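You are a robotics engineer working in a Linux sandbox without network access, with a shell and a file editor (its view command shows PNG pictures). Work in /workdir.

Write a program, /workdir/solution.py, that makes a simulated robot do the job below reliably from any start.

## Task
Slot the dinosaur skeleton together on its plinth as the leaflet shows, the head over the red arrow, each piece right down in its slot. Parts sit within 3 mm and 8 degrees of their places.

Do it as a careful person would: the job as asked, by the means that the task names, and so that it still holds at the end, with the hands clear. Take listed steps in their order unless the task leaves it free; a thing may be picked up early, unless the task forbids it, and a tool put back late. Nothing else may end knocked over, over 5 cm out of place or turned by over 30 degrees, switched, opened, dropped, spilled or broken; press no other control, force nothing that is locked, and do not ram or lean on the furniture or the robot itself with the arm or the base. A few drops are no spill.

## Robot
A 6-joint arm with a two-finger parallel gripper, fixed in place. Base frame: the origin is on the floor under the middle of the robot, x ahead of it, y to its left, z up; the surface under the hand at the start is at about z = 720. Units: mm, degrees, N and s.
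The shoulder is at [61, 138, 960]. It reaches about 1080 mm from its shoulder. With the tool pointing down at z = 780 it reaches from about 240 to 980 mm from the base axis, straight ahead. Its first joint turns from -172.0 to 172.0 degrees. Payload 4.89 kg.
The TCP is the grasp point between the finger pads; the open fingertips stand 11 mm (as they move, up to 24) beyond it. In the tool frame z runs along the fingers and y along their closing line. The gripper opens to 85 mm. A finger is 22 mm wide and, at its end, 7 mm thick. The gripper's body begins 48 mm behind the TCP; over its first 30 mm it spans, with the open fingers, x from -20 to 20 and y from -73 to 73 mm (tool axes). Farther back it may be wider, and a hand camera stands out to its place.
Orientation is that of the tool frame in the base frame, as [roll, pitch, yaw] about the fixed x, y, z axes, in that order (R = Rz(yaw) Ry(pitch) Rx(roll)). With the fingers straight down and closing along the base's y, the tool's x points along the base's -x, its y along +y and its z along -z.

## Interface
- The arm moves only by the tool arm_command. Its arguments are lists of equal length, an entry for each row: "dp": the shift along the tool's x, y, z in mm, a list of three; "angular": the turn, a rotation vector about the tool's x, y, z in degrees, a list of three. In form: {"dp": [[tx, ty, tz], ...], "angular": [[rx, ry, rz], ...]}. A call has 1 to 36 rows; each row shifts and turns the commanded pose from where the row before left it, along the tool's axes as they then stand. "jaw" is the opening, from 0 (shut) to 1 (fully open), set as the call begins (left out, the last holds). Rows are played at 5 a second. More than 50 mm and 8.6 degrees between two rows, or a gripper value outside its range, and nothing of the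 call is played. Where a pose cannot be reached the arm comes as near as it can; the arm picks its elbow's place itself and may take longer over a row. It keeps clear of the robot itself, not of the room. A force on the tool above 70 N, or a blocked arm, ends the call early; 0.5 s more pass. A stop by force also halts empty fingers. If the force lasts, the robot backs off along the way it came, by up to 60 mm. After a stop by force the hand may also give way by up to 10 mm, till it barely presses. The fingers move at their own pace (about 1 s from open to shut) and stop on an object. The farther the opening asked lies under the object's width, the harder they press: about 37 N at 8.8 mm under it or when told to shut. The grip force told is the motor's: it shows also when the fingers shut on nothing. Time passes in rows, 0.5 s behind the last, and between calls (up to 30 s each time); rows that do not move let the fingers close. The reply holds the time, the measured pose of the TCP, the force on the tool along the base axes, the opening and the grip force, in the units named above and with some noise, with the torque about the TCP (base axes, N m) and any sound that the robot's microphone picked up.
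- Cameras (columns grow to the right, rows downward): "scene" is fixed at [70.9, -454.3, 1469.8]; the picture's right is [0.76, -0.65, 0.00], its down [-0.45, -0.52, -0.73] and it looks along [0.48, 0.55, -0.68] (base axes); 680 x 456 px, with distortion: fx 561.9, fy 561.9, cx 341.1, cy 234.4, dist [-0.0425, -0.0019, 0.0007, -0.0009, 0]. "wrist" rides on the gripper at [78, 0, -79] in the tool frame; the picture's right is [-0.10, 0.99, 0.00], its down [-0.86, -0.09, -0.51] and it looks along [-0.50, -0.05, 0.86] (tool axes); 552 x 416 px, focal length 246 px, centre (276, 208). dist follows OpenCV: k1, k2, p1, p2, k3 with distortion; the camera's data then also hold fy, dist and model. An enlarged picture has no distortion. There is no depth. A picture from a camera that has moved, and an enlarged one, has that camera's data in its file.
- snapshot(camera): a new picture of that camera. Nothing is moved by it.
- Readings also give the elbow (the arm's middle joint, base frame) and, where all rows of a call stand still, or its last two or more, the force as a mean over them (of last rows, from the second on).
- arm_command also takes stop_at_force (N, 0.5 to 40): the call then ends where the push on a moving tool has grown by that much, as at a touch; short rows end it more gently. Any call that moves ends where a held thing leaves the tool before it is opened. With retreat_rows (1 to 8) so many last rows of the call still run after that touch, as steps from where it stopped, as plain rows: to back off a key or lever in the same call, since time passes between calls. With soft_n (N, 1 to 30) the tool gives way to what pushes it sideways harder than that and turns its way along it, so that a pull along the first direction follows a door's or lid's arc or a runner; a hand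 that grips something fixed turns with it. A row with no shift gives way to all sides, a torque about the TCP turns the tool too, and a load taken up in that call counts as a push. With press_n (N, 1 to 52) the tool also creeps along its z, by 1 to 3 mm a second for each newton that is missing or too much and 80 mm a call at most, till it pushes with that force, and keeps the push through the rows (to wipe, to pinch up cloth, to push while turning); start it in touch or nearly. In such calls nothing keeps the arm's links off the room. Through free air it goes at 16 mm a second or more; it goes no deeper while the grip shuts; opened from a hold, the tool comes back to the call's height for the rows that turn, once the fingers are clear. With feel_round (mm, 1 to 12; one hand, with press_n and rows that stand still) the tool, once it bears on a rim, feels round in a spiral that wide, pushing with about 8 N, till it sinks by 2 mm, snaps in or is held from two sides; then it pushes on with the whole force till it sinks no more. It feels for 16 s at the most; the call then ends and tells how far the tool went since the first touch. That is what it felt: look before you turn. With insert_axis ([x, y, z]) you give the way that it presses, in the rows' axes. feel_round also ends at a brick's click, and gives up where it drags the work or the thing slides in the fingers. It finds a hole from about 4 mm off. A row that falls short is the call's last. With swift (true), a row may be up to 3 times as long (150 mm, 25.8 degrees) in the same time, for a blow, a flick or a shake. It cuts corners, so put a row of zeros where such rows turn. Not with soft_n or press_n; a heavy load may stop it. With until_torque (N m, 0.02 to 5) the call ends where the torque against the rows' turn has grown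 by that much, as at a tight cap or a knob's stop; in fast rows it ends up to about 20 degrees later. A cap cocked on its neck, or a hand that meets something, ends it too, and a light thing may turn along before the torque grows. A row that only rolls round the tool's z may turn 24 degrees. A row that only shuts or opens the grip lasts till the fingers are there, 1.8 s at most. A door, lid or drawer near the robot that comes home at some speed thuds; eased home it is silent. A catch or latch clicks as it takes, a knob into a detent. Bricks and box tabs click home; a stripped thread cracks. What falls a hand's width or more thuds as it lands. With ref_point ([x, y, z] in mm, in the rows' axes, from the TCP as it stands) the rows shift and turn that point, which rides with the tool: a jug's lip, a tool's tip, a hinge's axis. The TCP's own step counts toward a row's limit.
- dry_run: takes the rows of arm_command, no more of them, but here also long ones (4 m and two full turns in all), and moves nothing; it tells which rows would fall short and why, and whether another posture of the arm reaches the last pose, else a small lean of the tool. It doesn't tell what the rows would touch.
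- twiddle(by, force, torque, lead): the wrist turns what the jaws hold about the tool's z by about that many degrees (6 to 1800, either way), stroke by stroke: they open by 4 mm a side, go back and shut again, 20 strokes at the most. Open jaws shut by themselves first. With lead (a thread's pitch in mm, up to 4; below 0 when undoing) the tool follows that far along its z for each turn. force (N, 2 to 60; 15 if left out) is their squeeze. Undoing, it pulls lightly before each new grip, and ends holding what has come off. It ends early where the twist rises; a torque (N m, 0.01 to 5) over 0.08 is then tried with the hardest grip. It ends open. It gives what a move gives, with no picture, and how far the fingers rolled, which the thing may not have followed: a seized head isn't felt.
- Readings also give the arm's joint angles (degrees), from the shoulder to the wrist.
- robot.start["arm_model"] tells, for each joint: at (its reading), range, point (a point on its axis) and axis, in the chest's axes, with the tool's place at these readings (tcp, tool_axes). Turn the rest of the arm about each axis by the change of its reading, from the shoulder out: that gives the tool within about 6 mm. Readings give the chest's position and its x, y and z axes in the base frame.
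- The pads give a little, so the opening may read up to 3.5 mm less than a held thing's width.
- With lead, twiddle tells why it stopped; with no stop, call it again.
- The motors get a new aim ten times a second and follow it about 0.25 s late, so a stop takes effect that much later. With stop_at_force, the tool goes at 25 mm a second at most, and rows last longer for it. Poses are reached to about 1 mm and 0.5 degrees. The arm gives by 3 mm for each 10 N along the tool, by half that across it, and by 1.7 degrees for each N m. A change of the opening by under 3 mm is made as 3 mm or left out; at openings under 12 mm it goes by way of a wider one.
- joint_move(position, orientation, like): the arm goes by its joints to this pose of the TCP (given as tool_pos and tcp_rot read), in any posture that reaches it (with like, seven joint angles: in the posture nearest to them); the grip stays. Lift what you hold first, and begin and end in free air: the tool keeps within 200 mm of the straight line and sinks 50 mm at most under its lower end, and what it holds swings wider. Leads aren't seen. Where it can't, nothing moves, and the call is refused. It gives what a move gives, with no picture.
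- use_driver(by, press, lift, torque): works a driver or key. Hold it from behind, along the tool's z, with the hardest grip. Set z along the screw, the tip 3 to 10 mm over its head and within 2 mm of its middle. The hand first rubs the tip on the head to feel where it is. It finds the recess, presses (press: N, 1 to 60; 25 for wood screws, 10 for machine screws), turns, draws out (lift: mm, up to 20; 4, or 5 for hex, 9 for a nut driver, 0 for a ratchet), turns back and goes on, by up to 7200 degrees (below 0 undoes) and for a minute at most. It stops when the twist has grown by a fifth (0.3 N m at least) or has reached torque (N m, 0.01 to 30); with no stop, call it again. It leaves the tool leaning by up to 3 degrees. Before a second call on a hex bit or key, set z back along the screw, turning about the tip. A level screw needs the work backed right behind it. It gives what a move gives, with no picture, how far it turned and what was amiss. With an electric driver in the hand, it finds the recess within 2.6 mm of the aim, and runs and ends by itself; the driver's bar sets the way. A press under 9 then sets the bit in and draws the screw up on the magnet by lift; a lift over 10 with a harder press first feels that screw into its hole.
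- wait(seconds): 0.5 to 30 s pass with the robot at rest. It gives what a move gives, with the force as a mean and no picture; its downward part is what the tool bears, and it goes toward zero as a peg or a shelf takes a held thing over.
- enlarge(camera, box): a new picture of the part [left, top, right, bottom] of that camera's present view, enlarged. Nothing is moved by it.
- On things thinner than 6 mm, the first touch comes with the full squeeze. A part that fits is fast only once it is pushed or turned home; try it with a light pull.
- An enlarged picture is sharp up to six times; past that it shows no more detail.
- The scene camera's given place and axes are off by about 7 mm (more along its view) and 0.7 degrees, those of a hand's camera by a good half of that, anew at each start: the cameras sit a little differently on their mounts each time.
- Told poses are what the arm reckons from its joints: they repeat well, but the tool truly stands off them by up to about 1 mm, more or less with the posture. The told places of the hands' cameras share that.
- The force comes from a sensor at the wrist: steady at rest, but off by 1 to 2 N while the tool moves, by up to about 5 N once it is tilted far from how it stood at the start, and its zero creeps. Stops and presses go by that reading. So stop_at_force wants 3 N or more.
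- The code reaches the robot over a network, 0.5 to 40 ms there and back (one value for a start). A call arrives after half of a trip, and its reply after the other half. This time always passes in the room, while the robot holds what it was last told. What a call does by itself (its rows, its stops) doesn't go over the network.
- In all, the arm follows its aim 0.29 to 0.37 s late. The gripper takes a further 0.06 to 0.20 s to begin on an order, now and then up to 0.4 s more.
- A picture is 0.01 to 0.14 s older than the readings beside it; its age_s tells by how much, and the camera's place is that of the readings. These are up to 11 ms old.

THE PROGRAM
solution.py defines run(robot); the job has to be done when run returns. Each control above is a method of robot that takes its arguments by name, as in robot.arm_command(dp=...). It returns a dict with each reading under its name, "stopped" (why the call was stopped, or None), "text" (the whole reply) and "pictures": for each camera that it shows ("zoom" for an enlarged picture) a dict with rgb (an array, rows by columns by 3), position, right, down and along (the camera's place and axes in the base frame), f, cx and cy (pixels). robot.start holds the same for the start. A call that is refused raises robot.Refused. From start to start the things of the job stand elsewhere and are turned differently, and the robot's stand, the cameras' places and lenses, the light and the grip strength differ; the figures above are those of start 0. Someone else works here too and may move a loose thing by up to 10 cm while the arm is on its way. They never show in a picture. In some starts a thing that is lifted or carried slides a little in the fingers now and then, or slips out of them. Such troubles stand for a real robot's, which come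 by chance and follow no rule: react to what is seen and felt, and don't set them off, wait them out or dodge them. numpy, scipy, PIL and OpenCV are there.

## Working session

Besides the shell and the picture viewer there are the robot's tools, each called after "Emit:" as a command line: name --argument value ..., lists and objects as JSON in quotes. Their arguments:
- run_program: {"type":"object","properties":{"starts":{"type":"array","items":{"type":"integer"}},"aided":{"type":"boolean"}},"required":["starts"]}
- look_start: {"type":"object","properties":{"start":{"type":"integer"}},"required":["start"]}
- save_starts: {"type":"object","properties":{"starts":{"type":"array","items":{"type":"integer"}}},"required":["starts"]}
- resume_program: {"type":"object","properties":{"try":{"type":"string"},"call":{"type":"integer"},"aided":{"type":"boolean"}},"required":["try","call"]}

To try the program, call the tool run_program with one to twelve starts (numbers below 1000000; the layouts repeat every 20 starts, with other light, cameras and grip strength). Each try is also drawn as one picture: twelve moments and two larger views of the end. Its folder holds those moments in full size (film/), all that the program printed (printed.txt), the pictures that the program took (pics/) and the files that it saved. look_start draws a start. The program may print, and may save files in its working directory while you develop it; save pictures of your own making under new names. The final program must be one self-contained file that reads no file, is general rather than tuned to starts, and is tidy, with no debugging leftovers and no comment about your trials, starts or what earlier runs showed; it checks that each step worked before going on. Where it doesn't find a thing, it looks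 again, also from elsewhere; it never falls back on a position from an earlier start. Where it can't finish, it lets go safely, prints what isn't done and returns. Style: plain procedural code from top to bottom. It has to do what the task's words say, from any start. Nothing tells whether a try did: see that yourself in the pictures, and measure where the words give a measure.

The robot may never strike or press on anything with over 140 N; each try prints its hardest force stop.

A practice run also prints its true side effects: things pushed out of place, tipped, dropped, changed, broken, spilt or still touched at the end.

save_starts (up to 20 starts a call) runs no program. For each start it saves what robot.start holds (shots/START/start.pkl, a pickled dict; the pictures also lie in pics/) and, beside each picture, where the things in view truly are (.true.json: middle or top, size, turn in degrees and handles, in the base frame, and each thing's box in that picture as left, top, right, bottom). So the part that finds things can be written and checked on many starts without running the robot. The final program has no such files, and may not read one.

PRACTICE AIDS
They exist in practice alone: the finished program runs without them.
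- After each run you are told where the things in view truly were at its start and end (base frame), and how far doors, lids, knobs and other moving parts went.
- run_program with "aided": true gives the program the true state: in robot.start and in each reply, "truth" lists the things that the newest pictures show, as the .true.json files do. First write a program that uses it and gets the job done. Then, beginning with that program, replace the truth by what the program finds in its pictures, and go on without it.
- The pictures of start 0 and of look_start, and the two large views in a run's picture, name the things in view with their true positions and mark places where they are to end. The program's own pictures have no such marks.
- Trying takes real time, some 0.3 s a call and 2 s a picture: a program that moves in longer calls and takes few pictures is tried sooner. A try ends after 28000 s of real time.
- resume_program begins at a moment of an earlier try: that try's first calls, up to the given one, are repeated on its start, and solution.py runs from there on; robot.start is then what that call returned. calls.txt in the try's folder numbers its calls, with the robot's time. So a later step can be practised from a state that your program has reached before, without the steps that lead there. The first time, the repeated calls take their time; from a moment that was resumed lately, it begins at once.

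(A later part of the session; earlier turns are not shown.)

```bash
cd /workdir && cat src/40_robot.py src/70_pick.py
```

```text
# ---------------------------------------------------------------- the robot

def tool_pose(job):
    reading = job["reading"]
    axes = Rotation.from_euler("xyz", reading["tcp_rot"], degrees=True).as_matrix()
    return pose(axes, reading["tool_pos"])


def tool_yaw(tool):
    """The heading of a tool pose, whatever its lean."""
    axes = tool[:3, :3] * (-1, 1, -1)
    return np.degrees(np.arctan2(axes[1, 0] - axes[0, 1], axes[0, 0] + axes[1, 1]))


def path_between(start, end, step, twist=8):
    """Poses from start to end, eased at both ends. The wrist never turns through the back."""
    yaws = tool_yaw(start), tool_yaw(end)
    first, last = (turn(-yaw * Z) @ pose(tool[:3, :3]) for yaw, tool in zip(yaws, (start, end)))
    lean, run = turn_of(inverse(first) @ last), end[:3, 3] - start[:3, 3]
    angle = abs(yaws[1] - yaws[0]) + np.linalg.norm(lean)
    count = max(int(np.ceil(max(np.linalg.norm(run) / step, angle / twist))), 1)
    slow = step < 10 or (count < 2 and np.linalg.norm(run) < 10)
    paces = [1] * count if slow else [0.4] + [1] * (count - 1) + [0.45, 0.15]
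    return [shift(*(start[:3, 3] + share * run)) @ turn((yaws[0] + share * (yaws[1] - yaws[0])) * Z)
            @ first @ turn(share * lean) for share in np.cumsum(paces) / count]


def rows_of(poses):
    steps = [inverse(before) @ after for before, after in zip(poses, poses[1:])]
    return {"dp": [step[:3, 3].tolist() for step in steps],
            "angular": [turn_of(step).tolist() for step in steps]}


def in_reach(job, *targets):
    """Whether the arm could go through these poses."""
    poses = [tool_pose(job)]
    for target in targets:
        path = path_between(poses[-1], target, 40)
        poses += [path[(len(path) - 1) * third // 3] for third in (1, 2, 3)]
    return "would fall short" not in job["robot"].dry_run(**rows_of(poses))["text"]


def move(job, *targets, step=40, settle=1, **options):
    """Moves the tool through the target poses; False if it was stopped or fell short."""
    poses = [tool_pose(job)]
    for target in targets:
        poses += path_between(poses[-1], target, step)
    poses += poses[-1:] * settle
    for first in range(0, len(poses) - 1, 36):
        job["reading"] = job["robot"].arm_command(**rows_of(poses[first:first + 37]), **options)
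        if job["reading"]["stopped"] or "out of reach" in job["reading"]["text"]:
            if not job["reading"]["stopped"]: note("SHORT", [l for l in job["reading"]["text"].split("\n") if "out of reach" in l])  #D
            return False
    return True


def move_by(job, vector, **options):
    return move(job, shift(*vector) @ tool_pose(job), **options)


def clear_height(job):
    """The height of the TCP at which the fingers pass over the finished skeleton."""
    return job["work"][2, 3] + SKELETON_HEIGHT * job["scale"] + 40


def travel(job, target, load=0.0, **options):
    """Goes to a pose up, across and down, with the fingers and their load clear of the skeleton.

    Where the arm does not reach so high with the tool leaning, the tool is righted on the way.
    """
    height = clear_height(job) + load
    if np.linalg.norm((target - tool_pose(job))[:2, 3]) < 3:
        return move(job, target, **options)
    for righted in (False, True):
        corners = [shift(0, 0, height - end[2, 3]) @ end for end in (tool_pose(job), target)
                   if end[2, 3] < height - 1]
        if righted:
            corners = [pointing_down(corner[:3, 3], tool_yaw(corner)) for corner in corners]
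        arrived = move(job, *corners, target, **options)
        if arrived or job["reading"]["stopped"]:
            break
    return arrived


def set_jaws(job, opening):
    move(job, settle=2, jaw=opening / 85)


def force_on(job):
    return np.array(job["reading"]["force"])


def look(job, camera, points=None, margin=15):
    """A new view, enlarged on the given points; None if they are not in the camera's field."""
    robot, tool, mount = job["robot"], tool_pose(job), job["mounts"][camera]
    whole = robot.start["pictures"][camera]
    size = np.array(whole["rgb"].shape[1::-1])
    if points is None:
        picture = dict(robot.snapshot(camera=camera)["pictures"][camera])
        if picture.get("dist") is not None:
            f, cx, cy = picture["f"], picture["cx"], picture["cy"]
            matrix = np.array([[f, 0, cx], [0, f, cy], [0, 0, 1]])
            picture["rgb"] = cv2.undistort(picture["rgb"], matrix, np.array(picture["dist"]))
    else:
        told = tool @ job["hand camera"] if camera == "wrist" else told_pose(whole)
        lens = {"told": told, "mount": mount, "f": whole["f"], "centre": (whole["cx"], whole["cy"])}
        pixels, depth = project(lens, points)
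        border = margin * whole["f"] / depth.mean()
        low, high = np.clip([pixels.min(0) - border, pixels.max(0) + border], 0, size)
        if (high - low).min() < 8:
            return None
        least = max(1 / 6, whole["f"] / depth.mean() / 3)  # at most three pixels to the mm
        span = size * min(max(*(high - low) / size, least), 0.95)
        corner = np.clip((low + high - span) / 2, 0, size - span)
        box = [int(value) for value in (*corner, *(corner + span))]
        picture = robot.enlarge(camera=camera, box=box)["pictures"]["zoom"]
    return make_view(picture, mount, tool, job["reading"]["opening"])


def corners_of(job, body):
    """The corners of a body's outline in the base frame."""
    outline = KIT[body["kind"]]["outline"]
    return apply(placing_of(job, body, {"tool": tool_pose(job)}), np.c_[outline, 0 * outline[:, 0]])




# ---------------------------------------------------------------- planning grips and ways

def hip_of(job, leg):
    """The end of a placed leg's slot."""
    return apply(placing_of(job, leg, None), crossings(leg["kind"], 0).max() * Y)


def seat_of(job, piece):
    """Where a piece is to end, given where the parts beneath it now stand."""
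    kind, along, scale = piece["kind"], piece["along"], job["scale"]
    built = {body["kind"]: body["pose"] for body in job["skeleton"]}
    floor = built["plinth"] @ shift(0, 0, (PLINTH_SIZE[2] / 2 - PLINTH_SLOT_DEPTH) * scale)
    if kind in LEGS:
        return floor @ shift(along * scale, 0, 0) @ pose(np.c_[Y, Z, X])
    if kind == "backbone":
        hip = scale * crossings("foreleg", 0).max()
        fore, hind = apply(inverse(floor), [hip_of(job, leg) for leg in job["skeleton"][1:3]])
        along, across, _ = (fore + hind) / 2
        place = shift(0 if "backbone" in built else along, across, hip)
        return floor @ place @ turn(heading(fore - hind) * Z) @ turn(90 * X)
    foot = crossings("backbone", along).max() - crossings(kind, 0).min()
    return built["backbone"] @ shift(along * scale, foot * scale, 0) @ turn(90 * Y)


def map_surroundings(job, piece):
    """Notes points on all that stands round a piece, and the board's largest free spots."""
    ground, dark, seen = grid_points(job, 8), 0, 0
    for view in job["survey"]:
        _, saturation, value = hsv_of(view)
        pixels, clear = project(view, ground)[0], uncovered(job, view)
        dark = dark + look_up(clear * (saturation < 0.3) * (value < 0.45), pixels)
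        seen = seen + look_up(clear, pixels)
    inset = (np.array(BOARD_SIZE) / 2 - abs(apply(inverse(job["work"]), ground)[..., :2])).min(2)
    racks = ((2 * dark < seen) & (inset > 22)).astype(np.uint8)
    racks = cv2.morphologyEx(racks, cv2.MORPH_OPEN, np.ones((3, 3))) > 0
    leaflet = [(LEAFLET_FOOT + z / 2, y, z) for y in range(-340, 341, 12) for z in range(30, 270, 12)]
    room = cv2.distanceTransform(((2 * dark > seen) & (inset > 0)).astype(np.uint8), cv2.DIST_L2, 3)
    rim = (room > 0) & (room < 5) & (inset < 35)
    points = [ground[::2, ::2][racks[::2, ::2]], ground[rim] - 10 * Z, apply(job["work"], leaflet)]
    for body in without(job["skeleton"] + job["loose"], piece):
        shape = KIT[body["kind"]]
        points.append(apply(placing_of(job, body, None),
                            np.vstack([shape["edges"][::3, 0], shape["face"] + shape["half"] * Z])))
    job["obstacles"], job["spots"] = np.vstack(points), []
    for _ in range(3):
        job["spots"].append(ground.reshape(-1, 3)[room.argmax()] - 8 * Z)
        room[np.linalg.norm(ground - job["spots"][-1], axis=2) < 120] = 0


def struck(points, plates):
    """Which of the points lie in one of these plates."""
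    hit = np.zeros(len(points), bool)
    for shape, placing in plates:
        near = np.flatnonzero(abs((points - placing[:3, 3]) @ placing[:3, 2]) < shape["half"])
        local = apply(inverse(placing), points[near])[:, :2]
        boxed = ((local > shape["low"]) & (local < shape["high"])).all(1)
        hit[near[boxed]] |= inside(shape, local[boxed])
    return hit


def clashes(points, plates, floor):
    """How many of the points lie in these plates; reaching under the floor counts as many."""
    lowest = min(placing[2, 3] + (shape["sides"][0] @ placing[2, :2]).min()
                 - shape["half"] * abs(placing[2, 2]) for shape, placing in plates)
    return struck(points, plates).sum() + 200 * (lowest < floor)


def lean_of(tool):
    return np.degrees(np.arccos(np.clip(-tool[2, 2], -1, 1)))


def awkwardness(job, piece, grip, place):
    """What speaks against having the hand at this grip while the piece rests at a place."""
    tool = place @ inverse(grip["held"])
    yaw = abs(wrapped(tool_yaw(tool) - heading(job["work"][:3, 0])))
    if lean_of(tool) > STEEPEST_LEAN or yaw > 135:
        return np.inf
    lowest = corners_of(job, dict(piece, pose=place, held=False))[:, 2].min()
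    floor, back = min(job["work"][2, 3] - 5, lowest - 8), tool @ shift(0, 0, -grip["approach"])
    stages = (tool, back, shift(0, 0, 40) @ back, shift(0, 0, 80) @ back)
    return yaw / 100 + sum(clashes(job["obstacles"], arm_plates(stage, grip["opening"], 2), floor)
                           for stage in stages)


def squared(place):
    """The upright axes that are nearest to a standing piece's."""
    return turn((heading(place[:3, 2]) + 90) * Z) @ turn(90 * X)


def between_pads(tool, place):
    """A piece's pose in the tool frame once the pads have squared and centred it."""
    held = inverse(tool) @ place
    pivot = apply(inverse(held), 12 * Z) * (1, 1, 0)
    normal, up = Y * np.sign(held[1, 2]), unit(held[:3, 1] * (1, 0, 1))
    return pose(np.c_[np.cross(up, normal), up, normal], apply(held, pivot) * (1, 0, 1)) @ shift(*-pivot)


def pinches_of(kind):
    mirrored = [(-x, y, -angle, width) for x, y, angle, width in PINCHES[kind] if x]
    return PINCHES[kind] + (mirrored if kind != "backbone" else [])


def face_grips(job, piece):
    """The grips on a piece's faces; with those from its top it can be slotted in.

    Where the piece lies flatter than the tool can lean, the jaws take it askew and square it.
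    """
    kind, place, scale, grips = piece["kind"], piece["pose"], job["scale"], []
    axes = squared(place) if upright(piece) and on_board(job, piece) else pose(place[:3, :3])
    holds = list(product(GRIPS[kind], (0, -15, 15, -30, 30), [True]))
    points = GRIPS[kind] + [(x, y) for x, y, _, width in pinches_of(kind) if width < 40]
    holds += product(points, range(-180, 180, 20), [False])
    for (point, lean, final), way, opening in product(holds, (1, -1), (22, 13)):
        depth = ((KIT[kind]["outline"] - point) @ turn(lean * Z)[:2, 1]).max() * scale
        tips = (shift(*apply(place, np.append(point, 0) * scale)) @ axes @ turn(lean * Z)
                @ pose(np.c_[way * X, way * Z, -Y]))
        askew = max(lean_of(tips) - STEEPEST_LEAN + 1, 0)
        tips = nudged(tips, np.array([0, 0, 0, np.copysign(askew, tips[2, 1]), 0, 0]), -depth / 2 * Z)
        if depth < 60 and askew < 37:
            grips.append({"held": shift(0, 0, fingertip_reach(THICKNESS)) @ inverse(tips) @ place,
                          "final": final, "width": THICKNESS, "approach": depth + 10, "askew": askew,
                          "opening": opening + depth * np.sin(np.radians(askew)),
                          "cost": (abs(lean) / 10 if final else 8) + 4 * (opening < 22) + askew / 5})
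    return grips


def edge_grip(job, place, pinch, lean, way):
    """A pinch on a fallen piece's edges, with the pads' low corners at its lower face."""
    x, y, angle, width = np.multiply(pinch, (job["scale"], job["scale"], 1, job["scale"]))
    normal, (closing, toward) = np.copysign(1, place[2, 2]) * Z, apply(turn(angle * Z), (way * X, Y))
    sine, cosine = np.sin(np.radians(lean)), np.cos(np.radians(lean))
    fingers = -cosine * normal - sine * toward
    tips = (x, y, 0) - np.clip(lean / 3.5, -11, 11) * cosine * toward + (11 * abs(sine) - 2.3) * normal
    tips = pose(np.c_[np.cross(closing, fingers), closing, fingers], tips)
    return {"held": shift(0, 0, fingertip_reach(width)) @ inverse(tips), "final": False, "askew": 0,
            "width": width, "approach": 30, "opening": min(width + 11, 85), "cost": 8 + abs(x) / 20}


def edge_grips(job, piece):
    leans = (0, 20, -20, 35, -35, 48, -48, 65, -65, 85, -85)
    return [edge_grip(job, piece["pose"], *choice)
            for choice in product(pinches_of(piece["kind"]), leans, (1, -1))]


def held_pose(tool, piece, grip):
    """A loose piece's pose in the tool frame once the jaws have shut on it."""
    if grip["width"] == THICKNESS:
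        return between_pads(tool, piece["pose"])
    return inverse(tool) @ piece["pose"]


def resting_places(job, piece):
    """Where a piece can be put down for a better grip, each with a cost.

    A cross piece goes on a free spot. The backbone is too long for that: it is laid across the legs.
    """
    kind, shape, places = piece["kind"], KIT[piece["kind"]], []
    spots, axes, yaws = job["spots"], pose(job["work"][:3, :3]), range(0, 360, 45)
    if kind == "backbone":
        spots = [np.mean([apply(placing_of(job, leg, None), KIT[leg["kind"]]["high"][1] * Y)
                          for leg in job["skeleton"][1:3]], 0)]
        axes, yaws = pose(job["plinth"]["pose"][:3, :3]), (0, 180)
    for (cost, tilt, roll), yaw, spot in product(RESTING_POSTURES, yaws, spots):
        posture = axes @ turn(yaw * Z) @ turn(tilt * X) @ turn(roll * Z)
        x, y, _ = apply(posture, shape["face"].mean(0))
        foot = apply(posture, shape["edges"][:, 0])[:, 2].min()
        place = shift(*spot - job["scale"] * np.array([x, y, foot])) @ posture
        if tilt % 180 == 0:
            next_grips = [edge_grip(job, place, PINCHES[kind][0], 48, way) for way in (1, -1)]
            cost += min(15, *(awkwardness(job, piece, grip, place) for grip in next_grips))
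        if tilt % 180 == 0 or kind != "backbone":
            places.append((cost, place))
    return places


def cheapest(options, extra_cost, count):
    """The cheapest few of some (cost, option) pairs once an extra cost is added to each."""
    found = []
    for cost, option in sorted(options, key=lambda entry: entry[0]):
        if sum(other <= cost for other, _ in found) < count:
            found.append((cost + extra_cost(option), option))
    return [entry for entry in sorted(found, key=lambda entry: entry[0])[:count] if entry[0] < 150]


def grip_plans(job, piece):
    """Grips on a loose piece, the best first; each has a resting place unless it is final."""
    def cost_of(grip):
        tool = piece["pose"] @ inverse(grip["held"])
        failures = sum(gap_between(tool, other) < 10 for other in job["failed grips"])
        return 12 * failures + awkwardness(job, piece, grip, piece["pose"])

    grips = [(grip["cost"], grip) for grip in face_grips(job, piece) + edge_grips(job, piece)]
    places, plans = resting_places(job, piece), []
    for cost, grip in cheapest(grips, cost_of, 8 if upright(piece) else 60):
        ends = [(0, None)] if grip["final"] else cheapest(
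            places, lambda place: awkwardness(job, piece, grip, place), 3)
        plans += [(cost + extra, dict(grip, place=place)) for extra, place in ends]
    return cheapest(plans, lambda plan: 0, 40)


def lifted(job, piece, grip, tool):
    """The tool pose at which a piece, taken at this one, is clear of where it rested."""
    taken = dict(piece, pose=tool @ held_pose(tool, piece, grip))
    rested, lowest = (corners_of(job, body)[:, 2].min() for body in (piece, taken))
    normal = taken["pose"][:3, 2]
    way = Z - normal[2] * normal if abs(normal[2]) < 0.3 else Z
    return shift(*(max(job["work"][2, 3] + CARRYING_HEIGHT, rested + 22) - lowest) * way) @ tool


def plan_grip(job, piece):
    """The best grip on a loose piece that the arm can reach, with its route, or else None."""
    map_surroundings(job, piece)
    for _c, grip in grip_plans(job, piece):
        tool = piece["pose"] @ inverse(grip["held"])
        back, raised = tool @ shift(0, 0, -grip["approach"]), lifted(job, piece, grip, tool)
        carried = dict(piece, pose=held_pose(tool, piece, grip), width=grip["width"])
        if grip["final"]:
            end = tool_for(job, carried, HOVER)
        else:
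            end = shift(0, 0, CARRYING_HEIGHT) @ grip["place"] @ inverse(carried["pose"])
        note("plan", _c, grip["final"], grip["width"], grip["opening"], "lean", lean_of(tool), lean_of(end), "yaw", tool_yaw(tool), tool_yaw(end), apply(inverse(job["work"]), end[:3, 3]))  #D
        if in_reach(job, back, tool, end, shift(0, 0, -HOVER) @ end):
            for route in low_routes(job, carried, raised, end):
                if in_reach(job, tool, *route):
                    return dict(grip, tool=tool, route=route)
    return None


def low_routes(job, piece, start, end):
    """Routes that carry a held piece from start to end as low as the things about allow, best first."""
    board, loop = job["work"][2, 3], KIT[piece["kind"]]["outline"] * job["scale"]
    outline = apply(piece["pose"], np.insert(loop, 2, 0, 1))

    def plates(tool, margin):
        load = [(plate(loop, THICKNESS + 2 * margin), tool @ piece["pose"] @ shift(*margin * way))
                for way in (X, -X, -Y)]
        return load + arm_plates(tool, piece["width"], margin / 2)

    apart = {margin: job["obstacles"][~struck(job["obstacles"], plates(start, margin))]
             for margin in (2, 8)}

    def crowding(tool):
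        return sum(clashes(apart[margin], plates(tool, margin), board) for margin in apart)

    def at_height(tool, height):
        return shift(0, 0, board + height - apply(tool, outline)[:, 2].min()) @ tool

    def in_lane(tool, lane):
        across = apply(inverse(job["work"]) @ tool, outline)[:, 0].mean()
        return shift(*(lane - across) * job["work"][:3, 0]) @ tool

    ways = [[start, pose(start[:3, :3], end[:3, 3]), end]]
    ways += [[start, in_lane(tool, lane), in_lane(end, lane), in_lane(end, max(lane, -115)), end]
             for lane in LANES for tool in (start, pose(end[:3, :3], start[:3, 3]))]
    routes = []
    for way in ways:
        cost, poses = 0, [start]
        for first, last in zip(way, way[1:]):
            path = path_between(*(at_height(tool, CARRYING_HEIGHT) for tool in (first, last)), 9, 3)
            rise = max(start[2, 3] - path[0][2, 3], 0) if first is start else 0
            while rise < 200 and any(crowding(shift(0, 0, rise) @ tool) for tool in path[::-1]):
                rise += 8
            corners = [at_height(tool, CARRYING_HEIGHT + rise) for tool in (first, last)]
            near_edge = apply(inverse(job["work"]) @ last, outline)[:, 0].mean() < -110
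            cost += len(path) * (1 + rise / 30) ** 2 * (1 + 3 * near_edge)
            cost += 20 * sum(map(crowding, path_between(poses[-1], corners[0], 30)))
            poses += corners
        routes.append((-cost, [tool for before, tool in zip(poses, poses[1:] + [end])
                               if gap_between(before, tool) > 0.5 or tool is end]))
    note("route", [-c for c, _ in routes])  #D
    return [route for _, route in best_first(routes)]


# ---------------------------------------------------------------- taking and putting down

def holding(job, piece):
    return -4 < job["reading"]["opening"] - piece["width"] < (3 if piece["width"] < 7 else 6)


def withdraw(job, opening):
    """Opens the jaws and draws the fingers back the way they point."""
    set_jaws(job, opening)
    move(job, tool_pose(job) @ shift(0, 0, -45), step=8)


def still_there(job, piece):
    """Looks at a piece from just over it, and betters its pose by that view."""
    view = look(job, "wrist", corners_of(job, piece))
    if not view:
        return False
    refine(job, [piece], piece["views"] + [view], [free(piece, [2, 1, 2, 1, 2, 0.7])], (6, 4, 2))
    seen = dict(piece)
    job["loose"] = without(job["loose"], piece)
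    refine(job, [seen], [view], [free(seen, [1, 1, 1, 1, 1, 0.7])], (6, 4, 2))
    there = support(job, seen, [view], 0.5) > 0.4
    note("seen", support(job, seen, [view], 0.5), distance(piece["kind"], seen["pose"], piece["pose"]), bodies=[seen], views=[view], job=job)  #D
    job["loose"].append(piece)
    return there


def grasp(job, piece, grip):
    """Brings the fingers round a loose piece and shuts them; False if they do not hold it then."""
    back = shift(0, 0, -grip["approach"])
    if not (travel(job, grip["tool"] @ back, settle=2, jaw=grip["opening"] / 85)
            and still_there(job, piece)):
        job["failed grips"].append(grip["tool"])
        return False
    tool = pose(grip["tool"][:3, :3], (piece["pose"] @ inverse(grip["held"]))[:3, 3])
    job["idle force"] = force_on(job)
    if grip["width"] > THICKNESS:
        swing = fingertip_reach(grip["width"]) - fingertip_reach(grip["opening"])
        if move(job, tool @ shift(0, 0, swing - 3), step=3, stop_at_force=4):
            move(job, tool @ shift(0, 0, swing + 3), step=0.7, stop_at_force=3)
    else:
        swing = 0
        move(job, tool @ back, tool, step=5, stop_at_force=6)
    touched = bool(job["reading"]["stopped"])
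    note("  touch", touched, six(inverse(tool) @ tool_pose(job)), job["reading"]["force"])  #D
    if (inverse(tool) @ tool_pose(job))[2, 3] > (swing - 4.5 if swing else 4 - 0.4 * grip["approach"]):
        if touched or swing:
            move(job, tool_pose(job) @ shift(0, 0, -(swing or 1)))
        if grip["askew"]:
            move(job, settle=8, jaw=0, soft_n=3)
        set_jaws(job, 0)
        note("grip", job["reading"]["opening"], job["reading"]["gripper_force"], job["reading"]["force"], six(inverse(tool) @ tool_pose(job)))  #D
        if job["reading"]["opening"] > grip["width"] - 4:
            return True
    job["failed grips"].append(tool)
    withdraw(job, grip["opening"])
    return False


def carry(job, piece, route):
    """Follows a route with the held piece; where that is barred, it goes over everything."""
    if holding(job, piece) and not move(job, *route, settle=2) and holding(job, piece):
        travel(job, route[-1], load=110, settle=2)


def fetch(job, piece, grip):
    """Takes a loose piece and carries it over its slot or resting place; False if it is not there.

    A piece that is badly held, or so caught that something heavy comes up with it, is put back.
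    """
    if not grasp(job, piece, grip):
        return False
    rest, tool = piece["pose"], tool_pose(job)
    raised = lifted(job, piece, grip, tool)
    piece.update(pose=held_pose(tool, piece, grip), held=True, width=grip["width"])
    move(job, raised, step=8 if holding(job, piece) else 2, settle=3)
    caught = (job["idle force"] - force_on(job))[2] > HEAVIEST_LOAD
    note("  up", job["reading"]["opening"], force_on(job) - job["idle force"], caught)  #D
    if not caught:
        carry(job, piece, grip["route"])
    piece["last held at"] = tool_pose(job)[:3, 3]
    note("lift", job["reading"]["opening"], apply(inverse(job["work"]), tool_pose(job)[:3, 3]), (job["reading"]["stopped"] or "")[:60])  #D
    if holding(job, piece) and not caught:
        return True
    piece.update(pose=rest, held=False)
    if caught or job["reading"]["opening"] > grip["width"]:
        job["failed grips"].append(tool)
        move(job, tool, step=3, stop_at_force=8 if caught else 5)
        withdraw(job, grip["opening"])
    return False


def put_down(job, piece, place, opening):
    """Lowers the held piece onto its resting place and lets go."""
    views, pads = both_views(job, corners_of(job, piece), 20), apply(inverse(piece["pose"]), 20 * Z)
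    _b = piece["pose"]  #D
    spans = np.array([3, 3, 3, 8, 2, 3] if piece["kind"] == "backbone" else [3, 3, 3, 8, 6, 10])
    align(job, piece, views, spans, pads)
    refine(job, [piece], views, [free(piece, spans / 2, pads)], (6, 4, 3, 2, 2))
    note("inhand", [support(job, piece, [v]) for v in views], six(inverse(_b) @ piece["pose"]), bodies=[piece], views=views, job=job)  #D
    tool = place @ inverse(piece["pose"])
    if move(job, shift(0, 0, 4) @ tool, step=4, stop_at_force=4):
        move(job, shift(0, 0, -4) @ tool, step=0.6, stop_at_force=3)
    note("down", (tool_pose(job) - tool)[:3, 3], turn_of(inverse(tool) @ tool_pose(job)), job["reading"]["force"])  #D
    piece.update(pose=tool_pose(job) @ piece["pose"], held=False)
    withdraw(job, opening)


def drag_clear(job, piece):
    """Slides a fallen piece, under the fingertips, away from the things that hem it in."""
    placing, others = placing_of(job, piece, None), job["obstacles"]
    rim = apply(placing, KIT[piece["kind"]]["edges"][::5, 0])
    near = others[abs(others[:, 2] - rim[:, 2].min() - 20) < 20]

    def crowding(way):
        return sum(np.exp(-np.linalg.norm((near[:, None] - rim - share * way)[..., :2], axis=2)
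                          .min(1) / 6).sum() for share in (0.5, 1))

    way = min((apply(turn(angle * Z), 30 * X) for angle in range(0, 360, 20)), key=crowding)
    spot = apply(placing, (*GRIPS[piece["kind"]][0], 0))
    tools = [shift(*spot) @ turn(20 * lean) @ pointing_down(fingertip_reach(11) * Z, yaw)
             for lean, yaw in product((0 * X, X, -X, Y, -Y), (0, 45, -45, 90, -90))]
    tool = min(tools, key=lambda tool: sum(
        struck(others, arm_plates(shift(*step) @ tool, 11, 2)).sum() for step in (0 * Z, way, 60 * Z)))
    if travel(job, shift(0, 0, 30) @ tool, settle=2, jaw=11 / 85):
        move(job, shift(0, 0, -2) @ tool, step=2, stop_at_force=4)
        note("DRAG", way, (tool_pose(job) - tool)[:3, 3], job["reading"]["force"])  #D
        if tool_pose(job)[2, 3] < tool[2, 3] + 15:
            move_by(job, way, step=3, press_n=4)
        withdraw(job, 11)
```

```bash
cd /workdir && cat src/60_find.py; cat dev/pf.py dev/x5.py dev/resume.sh dev/build.sh; ls tmp/state
```

```text
# ---------------------------------------------------------------- finding loose pieces

def hsv_of(view):
    blurred = cv2.GaussianBlur(np.float32(view["rgb"]) / 255, (0, 0), 0.8)
    return cv2.cvtColor(blurred, cv2.COLOR_RGB2HSV).transpose(2, 0, 1)


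def colour_mask(view, kind):
    """Where a view has the colour of a kind of piece."""
    if kind not in view:
        hue, saturation, value = hsv_of(view)
        hue_from, hue_to, palest, deepest = COLOURS[kind]
        tinted = (hue - hue_from) % 360 <= hue_to - hue_from
        glaring = (palest < 0.1) & (saturation < 0.1) & (value > 0.85)
        view[kind] = glaring | tinted & (palest <= saturation) & (saturation <= deepest)
    return view[kind]


def facing(job, body, view):
    """The cosine between a plate's z axis and the way from its middle to the camera."""
    eye = apply(np.linalg.inv(placing_of(job, body, view)), camera_pose(view)[:3, 3])
    return unit(eye - KIT[body["kind"]]["face"].mean(0))[2]


def visible_face(job, body, view):
    """The sample points on a plate's face that show in a view."""
    shape = KIT[body["kind"]]
    face = shape["face"] + np.sign(facing(job, body, view)) * (shape["half"] + 0.1) * Z
    points = apply(placing_of(job, body, view), face)
    return points[unhidden(job, body, view, points)]


def colour_share(job, body, views):
    """The share of a body's visible face that has its colour."""
    hits = [look_up(colour_mask(view, body["kind"]), project(view, visible_face(job, body, view))[0])
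            for view in views]
    return np.mean([False, *np.concatenate(hits)])


def survey(job):
    """Pictures the whole board with both cameras."""
    work, views, plinth_views = job["work"], [], []
    job.pop("survey", None)
    stations = list(zip([-20, 45, -60, 45, -60, 45, -60, 45, -20], range(-400, 401, 100)))
    if apply(inverse(work), tool_pose(job)[:3, 3])[1] > 0:
        stations.reverse()
    for across, along in stations:
        travel(job, work @ pointing_down((across, along, 225), 0), settle=2, jaw=1)
        views.append(look(job, "wrist"))
        if abs(along) == 400:
            far_half = [(x, y, z) for x in (-140, 160) for y in (0, -along) for z in (0, 90)]
            views.append(look(job, "scene", apply(work, far_half)))
            plinth_views.append(look(job, "scene", corners_of(job, job["plinth"]), margin=40))
    job["scene usable"] = job.get("scene usable") or calibrate_scene_camera(job, plinth_views)
    job["survey"] = [view for view in views
                     if view and (job["scene usable"] or view["mount"] is job["mounts"]["wrist"])]


def grid_points(job, height):
    """The grid's points, in the base frame, at a height over the board."""
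    layer = GRID_CELL * np.indices((*GRID_SIZE[:2], 1))[..., 0].transpose(1, 2, 0)
    return apply(job["work"], layer + (*GRID_CORNER[:2], height))


def uncovered(job, view):
    """A mask of what the hand and the known pieces leave free of a view."""
    rows, columns = np.indices(np.array(view["rgb"].shape[:2]) // 8 + 1)
    rays = (8 * np.c_[columns.ravel(), rows.ravel()] + 4 - view["centre"]) / view["f"]
    points = apply(camera_pose(view), 3000 * np.c_[rays, np.ones(len(rays))])
    eye = camera_pose(view)[:3, 3]
    hidden = np.any([hidden_by(shape, placing, points, eye) for shape, placing in view["hand"]], 0)
    pixels = np.dstack(np.indices(view["rgb"].shape[:2])[::-1])
    mask = ~look_up(hidden.reshape(rows.shape), pixels // 8) & in_picture(view, pixels)
    mask = mask.astype(np.uint8)
    for body in job["skeleton"][1:] + job["loose"]:
        shape, placing = KIT[body["kind"]], placing_of(job, body, view)
        for z in np.linspace(-shape["half"], shape["half"], 7):
            outline = project(view, apply(placing, np.insert(shape["outline"], 2, z, 1)))[0]
            cv2.fillPoly(mask, [np.round(outline).astype(np.int32)], 0)
    return mask


def edge_evidence(view):
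    """For each pixel, in percent: its nearness to an edge along each of the tangents."""
    if "evidence" not in view:
        rows, columns = np.indices(view["rgb"].shape[:2])
        rays = (np.dstack([columns, rows]) - view["centre"]) / view["f"]
        layers = []
        for tangent in TANGENTS @ camera_pose(view)[:3, :3]:
            x, y = (tangent[:2] - tangent[2] * rays).transpose(2, 0, 1)
            gap = edge_distances(view)[rows, columns, direction_bin(y, -x)] / 5
            layers.append(np.uint8(100 * np.clip(1.3 - gap / 3, 0, 1)))
        view["evidence"] = np.dstack(layers)
    return view["evidence"]


def chart(job, kind):
    """The survey's mean evidence at each point of the grid, apart from the known pieces.

    There is a channel for the edges along each tangent, and a last one for the colour of this kind.
    """
    masks = [uncovered(job, view) for view in job["survey"]]
    evidence = np.zeros((*GRID_SIZE, len(TANGENTS) + 1), np.uint8)
    for level in range(GRID_SIZE[2]):
        points, total, seen = grid_points(job, GRID_CORNER[2] + level * GRID_CELL), 0, 0
        for view, mask in zip(job["survey"], masks):
            pixels = project(view, points)[0]
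            clear = np.float32(look_up(mask, pixels))[..., None]
            coloured = np.uint8(100 * look_up(colour_mask(view, kind), pixels))
            total = total + clear * np.dstack([look_up(edge_evidence(view), pixels), coloured])
            seen = seen + clear
        evidence[:, :, level] = total / (seen + 0.7)
    return evidence


def probes(job, kind, turns):
    """Where, for each turn of a piece, the survey should show its edges and colour, or should not.

    Gives offsets in grid cells from the piece's origin, and the evidence's channels.
    """
    shape = KIT[kind]
    rim = shape["edges"][shape["edges"][:, 1, 2] == 0]
    rim, face = rim[np.random.default_rng(0).permutation(len(rim))[:90]], shape["face"][:30]
    points = np.vstack([rim[:, 0], face, rim[:30, 0] + 6 * (rim[:30, 2] + rim[:30, 3])])
    channels = np.full((len(turns), len(points)), len(TANGENTS))
    channels[:, :90] = abs(rim[:, 1] @ (TANGENTS @ turns).transpose(0, 2, 1)).argmax(2)
    return points @ turns.transpose(0, 2, 1) * job["scale"] / GRID_CELL, channels


def credit(cells, normals):
    """Discounts guesses off the board, and those seen edge-on, which would fit any straight edge."""
    places = cells * GRID_CELL + GRID_CORNER
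    openness = abs((unit(np.minimum((-80, 0, 300) - places, (20, 0, 300)) * (1, 0, 1)) * normals).sum(1))
    off_board = (abs(places[:, :2]) > np.array(BOARD_SIZE) / 2).any(1)
    return np.minimum(0.6 + openness + abs(normals[..., 1]), 1) * (1 - 0.15 * off_board)


def postures(kind, fallen):
    """Turns that a loose piece may have in the work frame: standing, or also lying and leaning."""
    if not fallen:
        yaws = np.arange(0, 360, 0.25) if kind == "backbone" else np.arange(0, 180, 0.5)
        angles = np.c_[yaws, 0 * yaws + 90, 0 * yaws]
    else:
        random, count = np.random.default_rng(0), 20000
        angles = random.uniform(-180, 180, (count, 3))
        angles[::2, 1] = random.normal(0, 18, count // 2) + random.choice([0, 180], count // 2)
        level = slice(None) if kind == "backbone" else slice(1, None, 4)
        angles[level, 2] *= 0.04
    return Rotation.from_euler("ZXZ", angles, degrees=True).as_matrix()


def rough_guesses(job, evidence, kind, fallen):
    """Tries each posture with a point of the piece's rim on each of the likeliest edge points."""
    strides, seeds = np.array(evidence.strides[:3]), []
    for channel in range(len(TANGENTS)):
        likely = np.int16(evidence[..., channel]) * np.minimum(evidence[..., -1] + 15, 50)
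        seeds.append(np.c_[np.unravel_index(likely.argpartition(-4000, None)[-4000:], GRID_SIZE)])
    lowest, highest = (-12, 150) if fallen else (-3, 6)
    found = {}
    for turns in np.array_split(postures(kind, fallen), 20):
        for axes, offsets, channels in zip(turns, *probes(job, kind, turns)):
            anchor = job["random"].integers(90)
            cells = seeds[channels[anchor]]
            foot = (KIT[kind]["outline"] @ axes[2, :2]).min() * job["scale"] + GRID_CORNER[2]
            foot = foot + (cells[:, 2] - offsets[anchor, 2]) * GRID_CELL
            cells = cells[(foot > lowest) & (foot < highest)]
            steps = np.round(offsets - offsets[anchor]).astype(int) @ strides + channels
            first = evidence.take(cells @ strides + steps[:16, None], mode="wrap").sum(0, np.int16)
            cells = cells[np.argsort(first, kind="stable")[-40:]]
            scores = evidence.take((cells @ strides)[:, None] + steps, mode="wrap") @ PROBE_WEIGHTS
            middles = cells - offsets[anchor] + offsets.mean(0)
            scores *= credit(middles, axes[:, 2])
            for k in np.argsort(-scores)[:2 if fallen else 20]:
                guess = scores[k], axes, cells[k] - offsets[anchor]
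                found.setdefault(tuple(middles[k, :2] // 8), []).append(guess)
    best = [guess for group in found.values() for guess in best_first(group)[:6 if fallen else 3]]
    return best_first(best)[:500]


def best_first(entries):
    return sorted(entries, key=lambda entry: -entry[0])


def piece_guesses(job, kind, fallen, count):
    """The likeliest poses of a loose piece by the survey, each bettered in small random steps."""
    evidence, random = chart(job, kind), job["random"]
    scores, turns, origins = map(np.array, zip(*rough_guesses(job, evidence, kind, fallen)))
    middle = KIT[kind]["face"].mean(0) * job["scale"] / GRID_CELL
    swing = np.array([5, 1, 1] if kind == "backbone" else [5, 5, 5]) * (1 if fallen else Y)
    for size in np.linspace(1, 0.2, 150):
        twists, steps = size * random.normal(size=(2, len(turns), 3))
        tried = turns @ Rotation.from_rotvec(swing * twists, degrees=True).as_matrix()
        moved = origins + (turns - tried) @ middle + steps * (0.6, 0.6, 0.6 * fallen)
        offsets, channels = probes(job, kind, tried)
        cells = np.round(offsets + moved[:, None]).astype(int) @ evidence.strides[:3]
        new = evidence.take(cells + channels, mode="wrap") @ PROBE_WEIGHTS
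        new *= credit(moved + tried @ middle, tried[..., 2])
        better = new > scores
        scores[better], turns[better], origins[better] = new[better], tried[better], moved[better]
    places = [job["work"] @ pose(axes, origin * GRID_CELL + GRID_CORNER)
              for axes, origin in zip(turns, origins)]
    return distinct([{"kind": kind, "pose": place, "merit": score / 100, "held": False}
                     for place, score in zip(places, scores)], count)


def alike(first, second):
    """Whether two bodies are of one kind and in nearly the same place."""
    kind = first["kind"]
    return kind == second["kind"] and distance(kind, first["pose"], second["pose"]) < 15


def distinct(pieces, count):
    """The best few of some guesses at a piece, without those that repeat a better one."""
    kept = []
    for piece in sorted(pieces, key=lambda piece: -piece["merit"]):
        if len(kept) < count and not any(alike(piece, other) for other in kept):
            kept.append(piece)
    return kept


def distance(kind, first, second):
    """How far apart two poses put a piece's outline, at most; its symmetry is allowed for."""
    outline = np.c_[KIT[kind]["outline"], 0 * KIT[kind]["outline"][:, 0]]
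    ways = [1] if kind in ("backbone", "plinth") else [1, -1]
    return min(np.linalg.norm(apply(first, outline) - apply(second, outline * (way, 1, 1)),
                              axis=1).max() for way in ways)


def upright(piece):
    return piece["pose"][2, 1] > 0.985


def on_board(job, piece):
    """Whether a loose piece is down on the board or in a rack, rather than on the skeleton."""
    return corners_of(job, piece)[:, 2].min() < job["work"][2, 3] + 30


def merit_of(job, piece, views):
    """How well a loose piece shows at its pose, from 0 to 1.

    Its edges count for less where it lacks its colour, is seen edge-on or is mostly hidden, and for
    nothing where it can only be a drawing on the leaflet or a piece that is already slotted in.
    """
    across, _, height = apply(inverse(job["work"]), corners_of(job, piece)).min(0)
    if across > LEAFLET_FOOT and height > 10 or any(alike(piece, body) for body in job["skeleton"]):
        return 0.0
    openness = np.median([abs(facing(job, piece, view)) for view in views])
    shown = max(len(visible_edges(job, piece, view)[0]) for view in views)
    factors = (0.55 + colour_share(job, piece, views), 0.6 + 2 * openness,
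               3 * shown / len(KIT[piece["kind"]]["edges"]))
    return support(job, piece, views, 0.5) * np.minimum(factors, 1).prod()


def fit_loose(job, piece, views, span):
    """Fits a loose piece near its last pose, and gives its merit there."""
    middle = KIT[piece["kind"]]["face"].mean(0) * job["scale"]
    board, long = job["work"][2, 3], piece["kind"] == "backbone"
    racked = abs(piece["pose"][2, 2]) < 0.17 and corners_of(job, piece)[:, 2].min() < board + 7
    piece["hidden below"] = board + (RACK_HEIGHT * job["scale"] if racked and not long else -10)
    spans = [span, 2.5, span, 3, 8, 1] if racked and upright(piece) else [span] * 3 + [12, 12, 10]
    spans = np.minimum(spans, [99, 99, 99, 99, 1.5, 1.5] if long else 99)
    align(job, piece, views, spans, middle, count=60 * span ** 2)
    refine(job, [piece], views, [free(piece, 0.7 * spans, middle)])
    return merit_of(job, piece, views)


def fit_rolled(job, piece):
    """Fits a loose piece to its close views, also rolled in its plane if need be; gives its merit."""
    middle, fits = KIT[piece["kind"]]["face"].mean(0) * job["scale"], []
    for roll in range(0, 1 if piece["kind"] == "backbone" else 360, 30):
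        trial = dict(piece, pose=nudged(piece["pose"], np.array([0, 0, 0, 0, 0, roll]), middle))
        for _ in range(2):
            if not fits or best_first(fits)[0][0] < CLEAR_MERIT:
                fits.append((fit_loose(job, trial, piece["views"], 8), dict(trial)))
    merit, best = best_first(fits)[0]
    piece.update(best)
    return merit


def best_views(job, piece):
    """The views of the survey that show most of a piece's face."""
    ranked = []
    for view in job["survey"]:
        sharpness = min(view["f"] / project(view, piece["pose"][:3, 3])[1], 1)
        trust = 1 if view["mount"] is job["mounts"]["wrist"] else 0.5
        shown = len(visible_face(job, piece, view)) ** 2 * min(abs(facing(job, piece, view)), 0.5)
        ranked.append((trust * shown * sharpness, view))
    return [view for _, view in best_first(ranked)[:4]]


def loose_pieces(job, kind, fallen, count=30):
    """What the survey shows that may be a loose piece of this kind, the clearest first."""
    found = piece_guesses(job, kind, fallen, 30 if fallen else 10)
    for piece in found:
        piece["merit"] = (piece["merit"] + fit_loose(job, piece, best_views(job, piece), 5)) / 2
    return distinct([piece for piece in found if piece["merit"] > 0.55], count)


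def take_stock(job):
    """Surveys the board and notes the standing pieces that are still to be slotted in."""
    survey(job)
    job["loose"] = []
    wanted = [kind for kind, _ in STEPS[len(job["skeleton"]) - 1:]]
    for kind in COLOURS:
        if kind in wanted:
            job["loose"] += loose_pieces(job, kind, False, wanted.count(kind))
    note("stock", len(wanted), [p["kind"][:2] + "%.0f" % (100 * p["merit"]) for p in job["loose"]])  #D


def without(bodies, piece):
    return [body for body in bodies if body is not piece]


def inspect(job, piece):
    """Measures a loose piece from several sides; False, and it is forgotten, if it is not there."""
    middle, ahead = corners_of(job, piece).mean(0), job["work"][:3, 0]
    middle[2] = clear_height(job)
    side = unit(piece["pose"][:3, 2] * (1, 1, 0)) if upright(piece) else job["work"][:3, 1]
    side = 85 * side * np.copysign(1, side @ (tool_pose(job)[:3, 3] - middle))
    outward = 60 * ahead * np.sign(ahead @ (middle - job["work"][:3, 3]))
    job["loose"] = [other for other in job["loose"] if other["kind"] != piece["kind"]
                    or np.linalg.norm((corners_of(job, other).mean(0) - middle)[:2]) > 20]
    piece["views"] = []
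    for offsets in ((side, -side), (outward - 1.8 * side, outward + 1.8 * side)):
        for offset in offsets:
            station = middle + offset - 30 * ahead
            station -= ahead * max(ahead @ (station - job["work"][:3, 3]) - LEAFLET_FOOT - 30, 0)
            travel(job, pointing_down(station, heading(ahead)), settle=2, jaw=1)
            piece["views"] += filter(None, [look(job, "wrist", corners_of(job, piece), margin=20)])
        merit = fit_rolled(job, piece) if piece["views"] else 0
        if merit < 0.5 or merit > CLEAR_MERIT and upright(piece):
            break
    note("inspect", piece["kind"], piece["merit"], merit, six(inverse(job["work"]) @ piece["pose"]), bodies=[piece], views=piece["views"], job=job)  #D
    if merit > LEAST_MERIT:
        job["loose"].append(piece)
    else:
        del piece["views"]
    return merit > LEAST_MERIT


def find_piece(job, kind, along, lost_at):
    """A loose piece of this kind, measured from close by; one that was lost is sought first."""
    def doubt(piece):
        away = 0 if lost_at is None else np.linalg.norm((piece["pose"][:3, 3] - lost_at)[:2])
        return away / 1000 - piece["merit"]

    for look_again in (lost_at is not None, True, True):
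        if look_again:
            hover_over(job, 0)
            locate_plinth(job)
            take_stock(job)
        stock = job["loose"]
        found = [piece for piece in stock if piece["kind"] == kind]
        if look_again:
            job["loose"] = [piece for piece in stock if piece["merit"] > 0.75]
            found += loose_pieces(job, kind, True)
            job["loose"] = stock
            in_slot = seat_of(job, {"kind": kind, "along": along}) @ shift(0, 10, 0)
            found.append({"kind": kind, "pose": in_slot, "merit": 0.68, "held": False})
        for piece in sorted(found, key=doubt)[:6]:
            if inspect(job, piece):
                piece["along"] = along
                return piece
    return None
# push profiles: gap:force(:rock)
import sys,re
for d in sys.argv[2:]:
    line='resumed'
    for l in open(f'/workdir/runs/{d}/notes.txt'):
        if ' inspect ' in l or 'DONE' in l:
            if re.search(sys.argv[1],line[:12]) and ':' in line: print(d[-2:],line)
            line=' '.join(l.split()[2:4])[:8]
        m=re.search(r'  push \[(.*?)\] \[(.*?)\] (\S+)',l)
        if m:
            r=abs(float(m[3])); line+=' %.1f:%.0f'%(float(m[1].split()[1]),float(m[2].split()[1]))+('/%.0f'%r if r>1.5 else '')
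        m=re.search(r'BACK \[(.*?)\] \[(.*?)\]',l)
        if m: line+=' B'+'|'.join(','.join('%.0f'%float(v) for v in g.split()) for g in m.groups())
        m=re.search(r'CHECK .*?\[(.*?)\]',l)
        if m: line+=' C'+m[1].split()[1]
def run(robot):
    job=_load(robot); piece=job['piece']; piece['views']=[]
    if not slot_in(job,piece): return print('failed')
    job["loose"] = without(job["loose"], piece); job["skeleton"].append(piece)
    if not settle_piece(job,piece): return print('failed 2')
    note('DONE')
    if len(job['skeleton'])<15: survey(job)
    for kind, along in STEPS[len(job['skeleton'])-1:]:
        if not add_piece(job, kind, along): return print("Not done:", kind)
    move_by(job, 80 * Z)
#!/bin/bash
# resume.sh STATE harness.py
cd /workdir
python3 - "$1" > tmp/st.py <<'P'
import sys,base64,zlib
print("_STATE=%r"%base64.b64encode(zlib.compress(open(f'/workdir/tmp/state/{sys.argv[1]}.pkl','rb').read())))
print('''def _load(robot):
    import pickle,base64,zlib
    job=pickle.loads(zlib.decompress(base64.b64decode(_STATE))); job.update(robot=robot,reading=dict(robot.start))
    robot.start=dict(robot.start,pictures={k:dict(p,rgb=np.zeros(p['rgb'],np.uint8)) for k,p in job['pictures'].items()})
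    globals()['JOB']=job; return job''')
P
dev/build.sh tmp/st.py "$2"
#!/bin/bash
cd /workdir
if [ "$1" = final ]; then cat src/*.py | grep -v '#D$' > solution.py
else cat src/*.py dev/note.py "$@" dev/rec.py > solution.py; fi
python3 -m py_compile solution.py
python3 dev/lint.py "$1"
040_start20_100.pkl
040_start20_131.pkl
040_start20_193.pkl
040_start20_224.pkl
040_start20_255.pkl
040_start20_286.pkl
040_start20_317.pkl
040_start20_348.pkl
040_start20_379.pkl
040_start20_434.pkl
040_start20_512.pkl
040_start20_56.pkl
040_start20_614.pkl
040_start20_63.pkl
040_start20_669.pkl
040_start20_93.pkl
040_start25_116.pkl
040_start25_160.pkl
040_start25_191.pkl
040_start25_222.pkl
040_start25_254.pkl
040_start25_286.pkl
040_start25_317.pkl
040_start25_350.pkl
040_start25_389.pkl
040_start25_485.pkl
040_start25_56.pkl
040_start25_590.pkl
040_start25_643.pkl
040_start25_85.pkl
```

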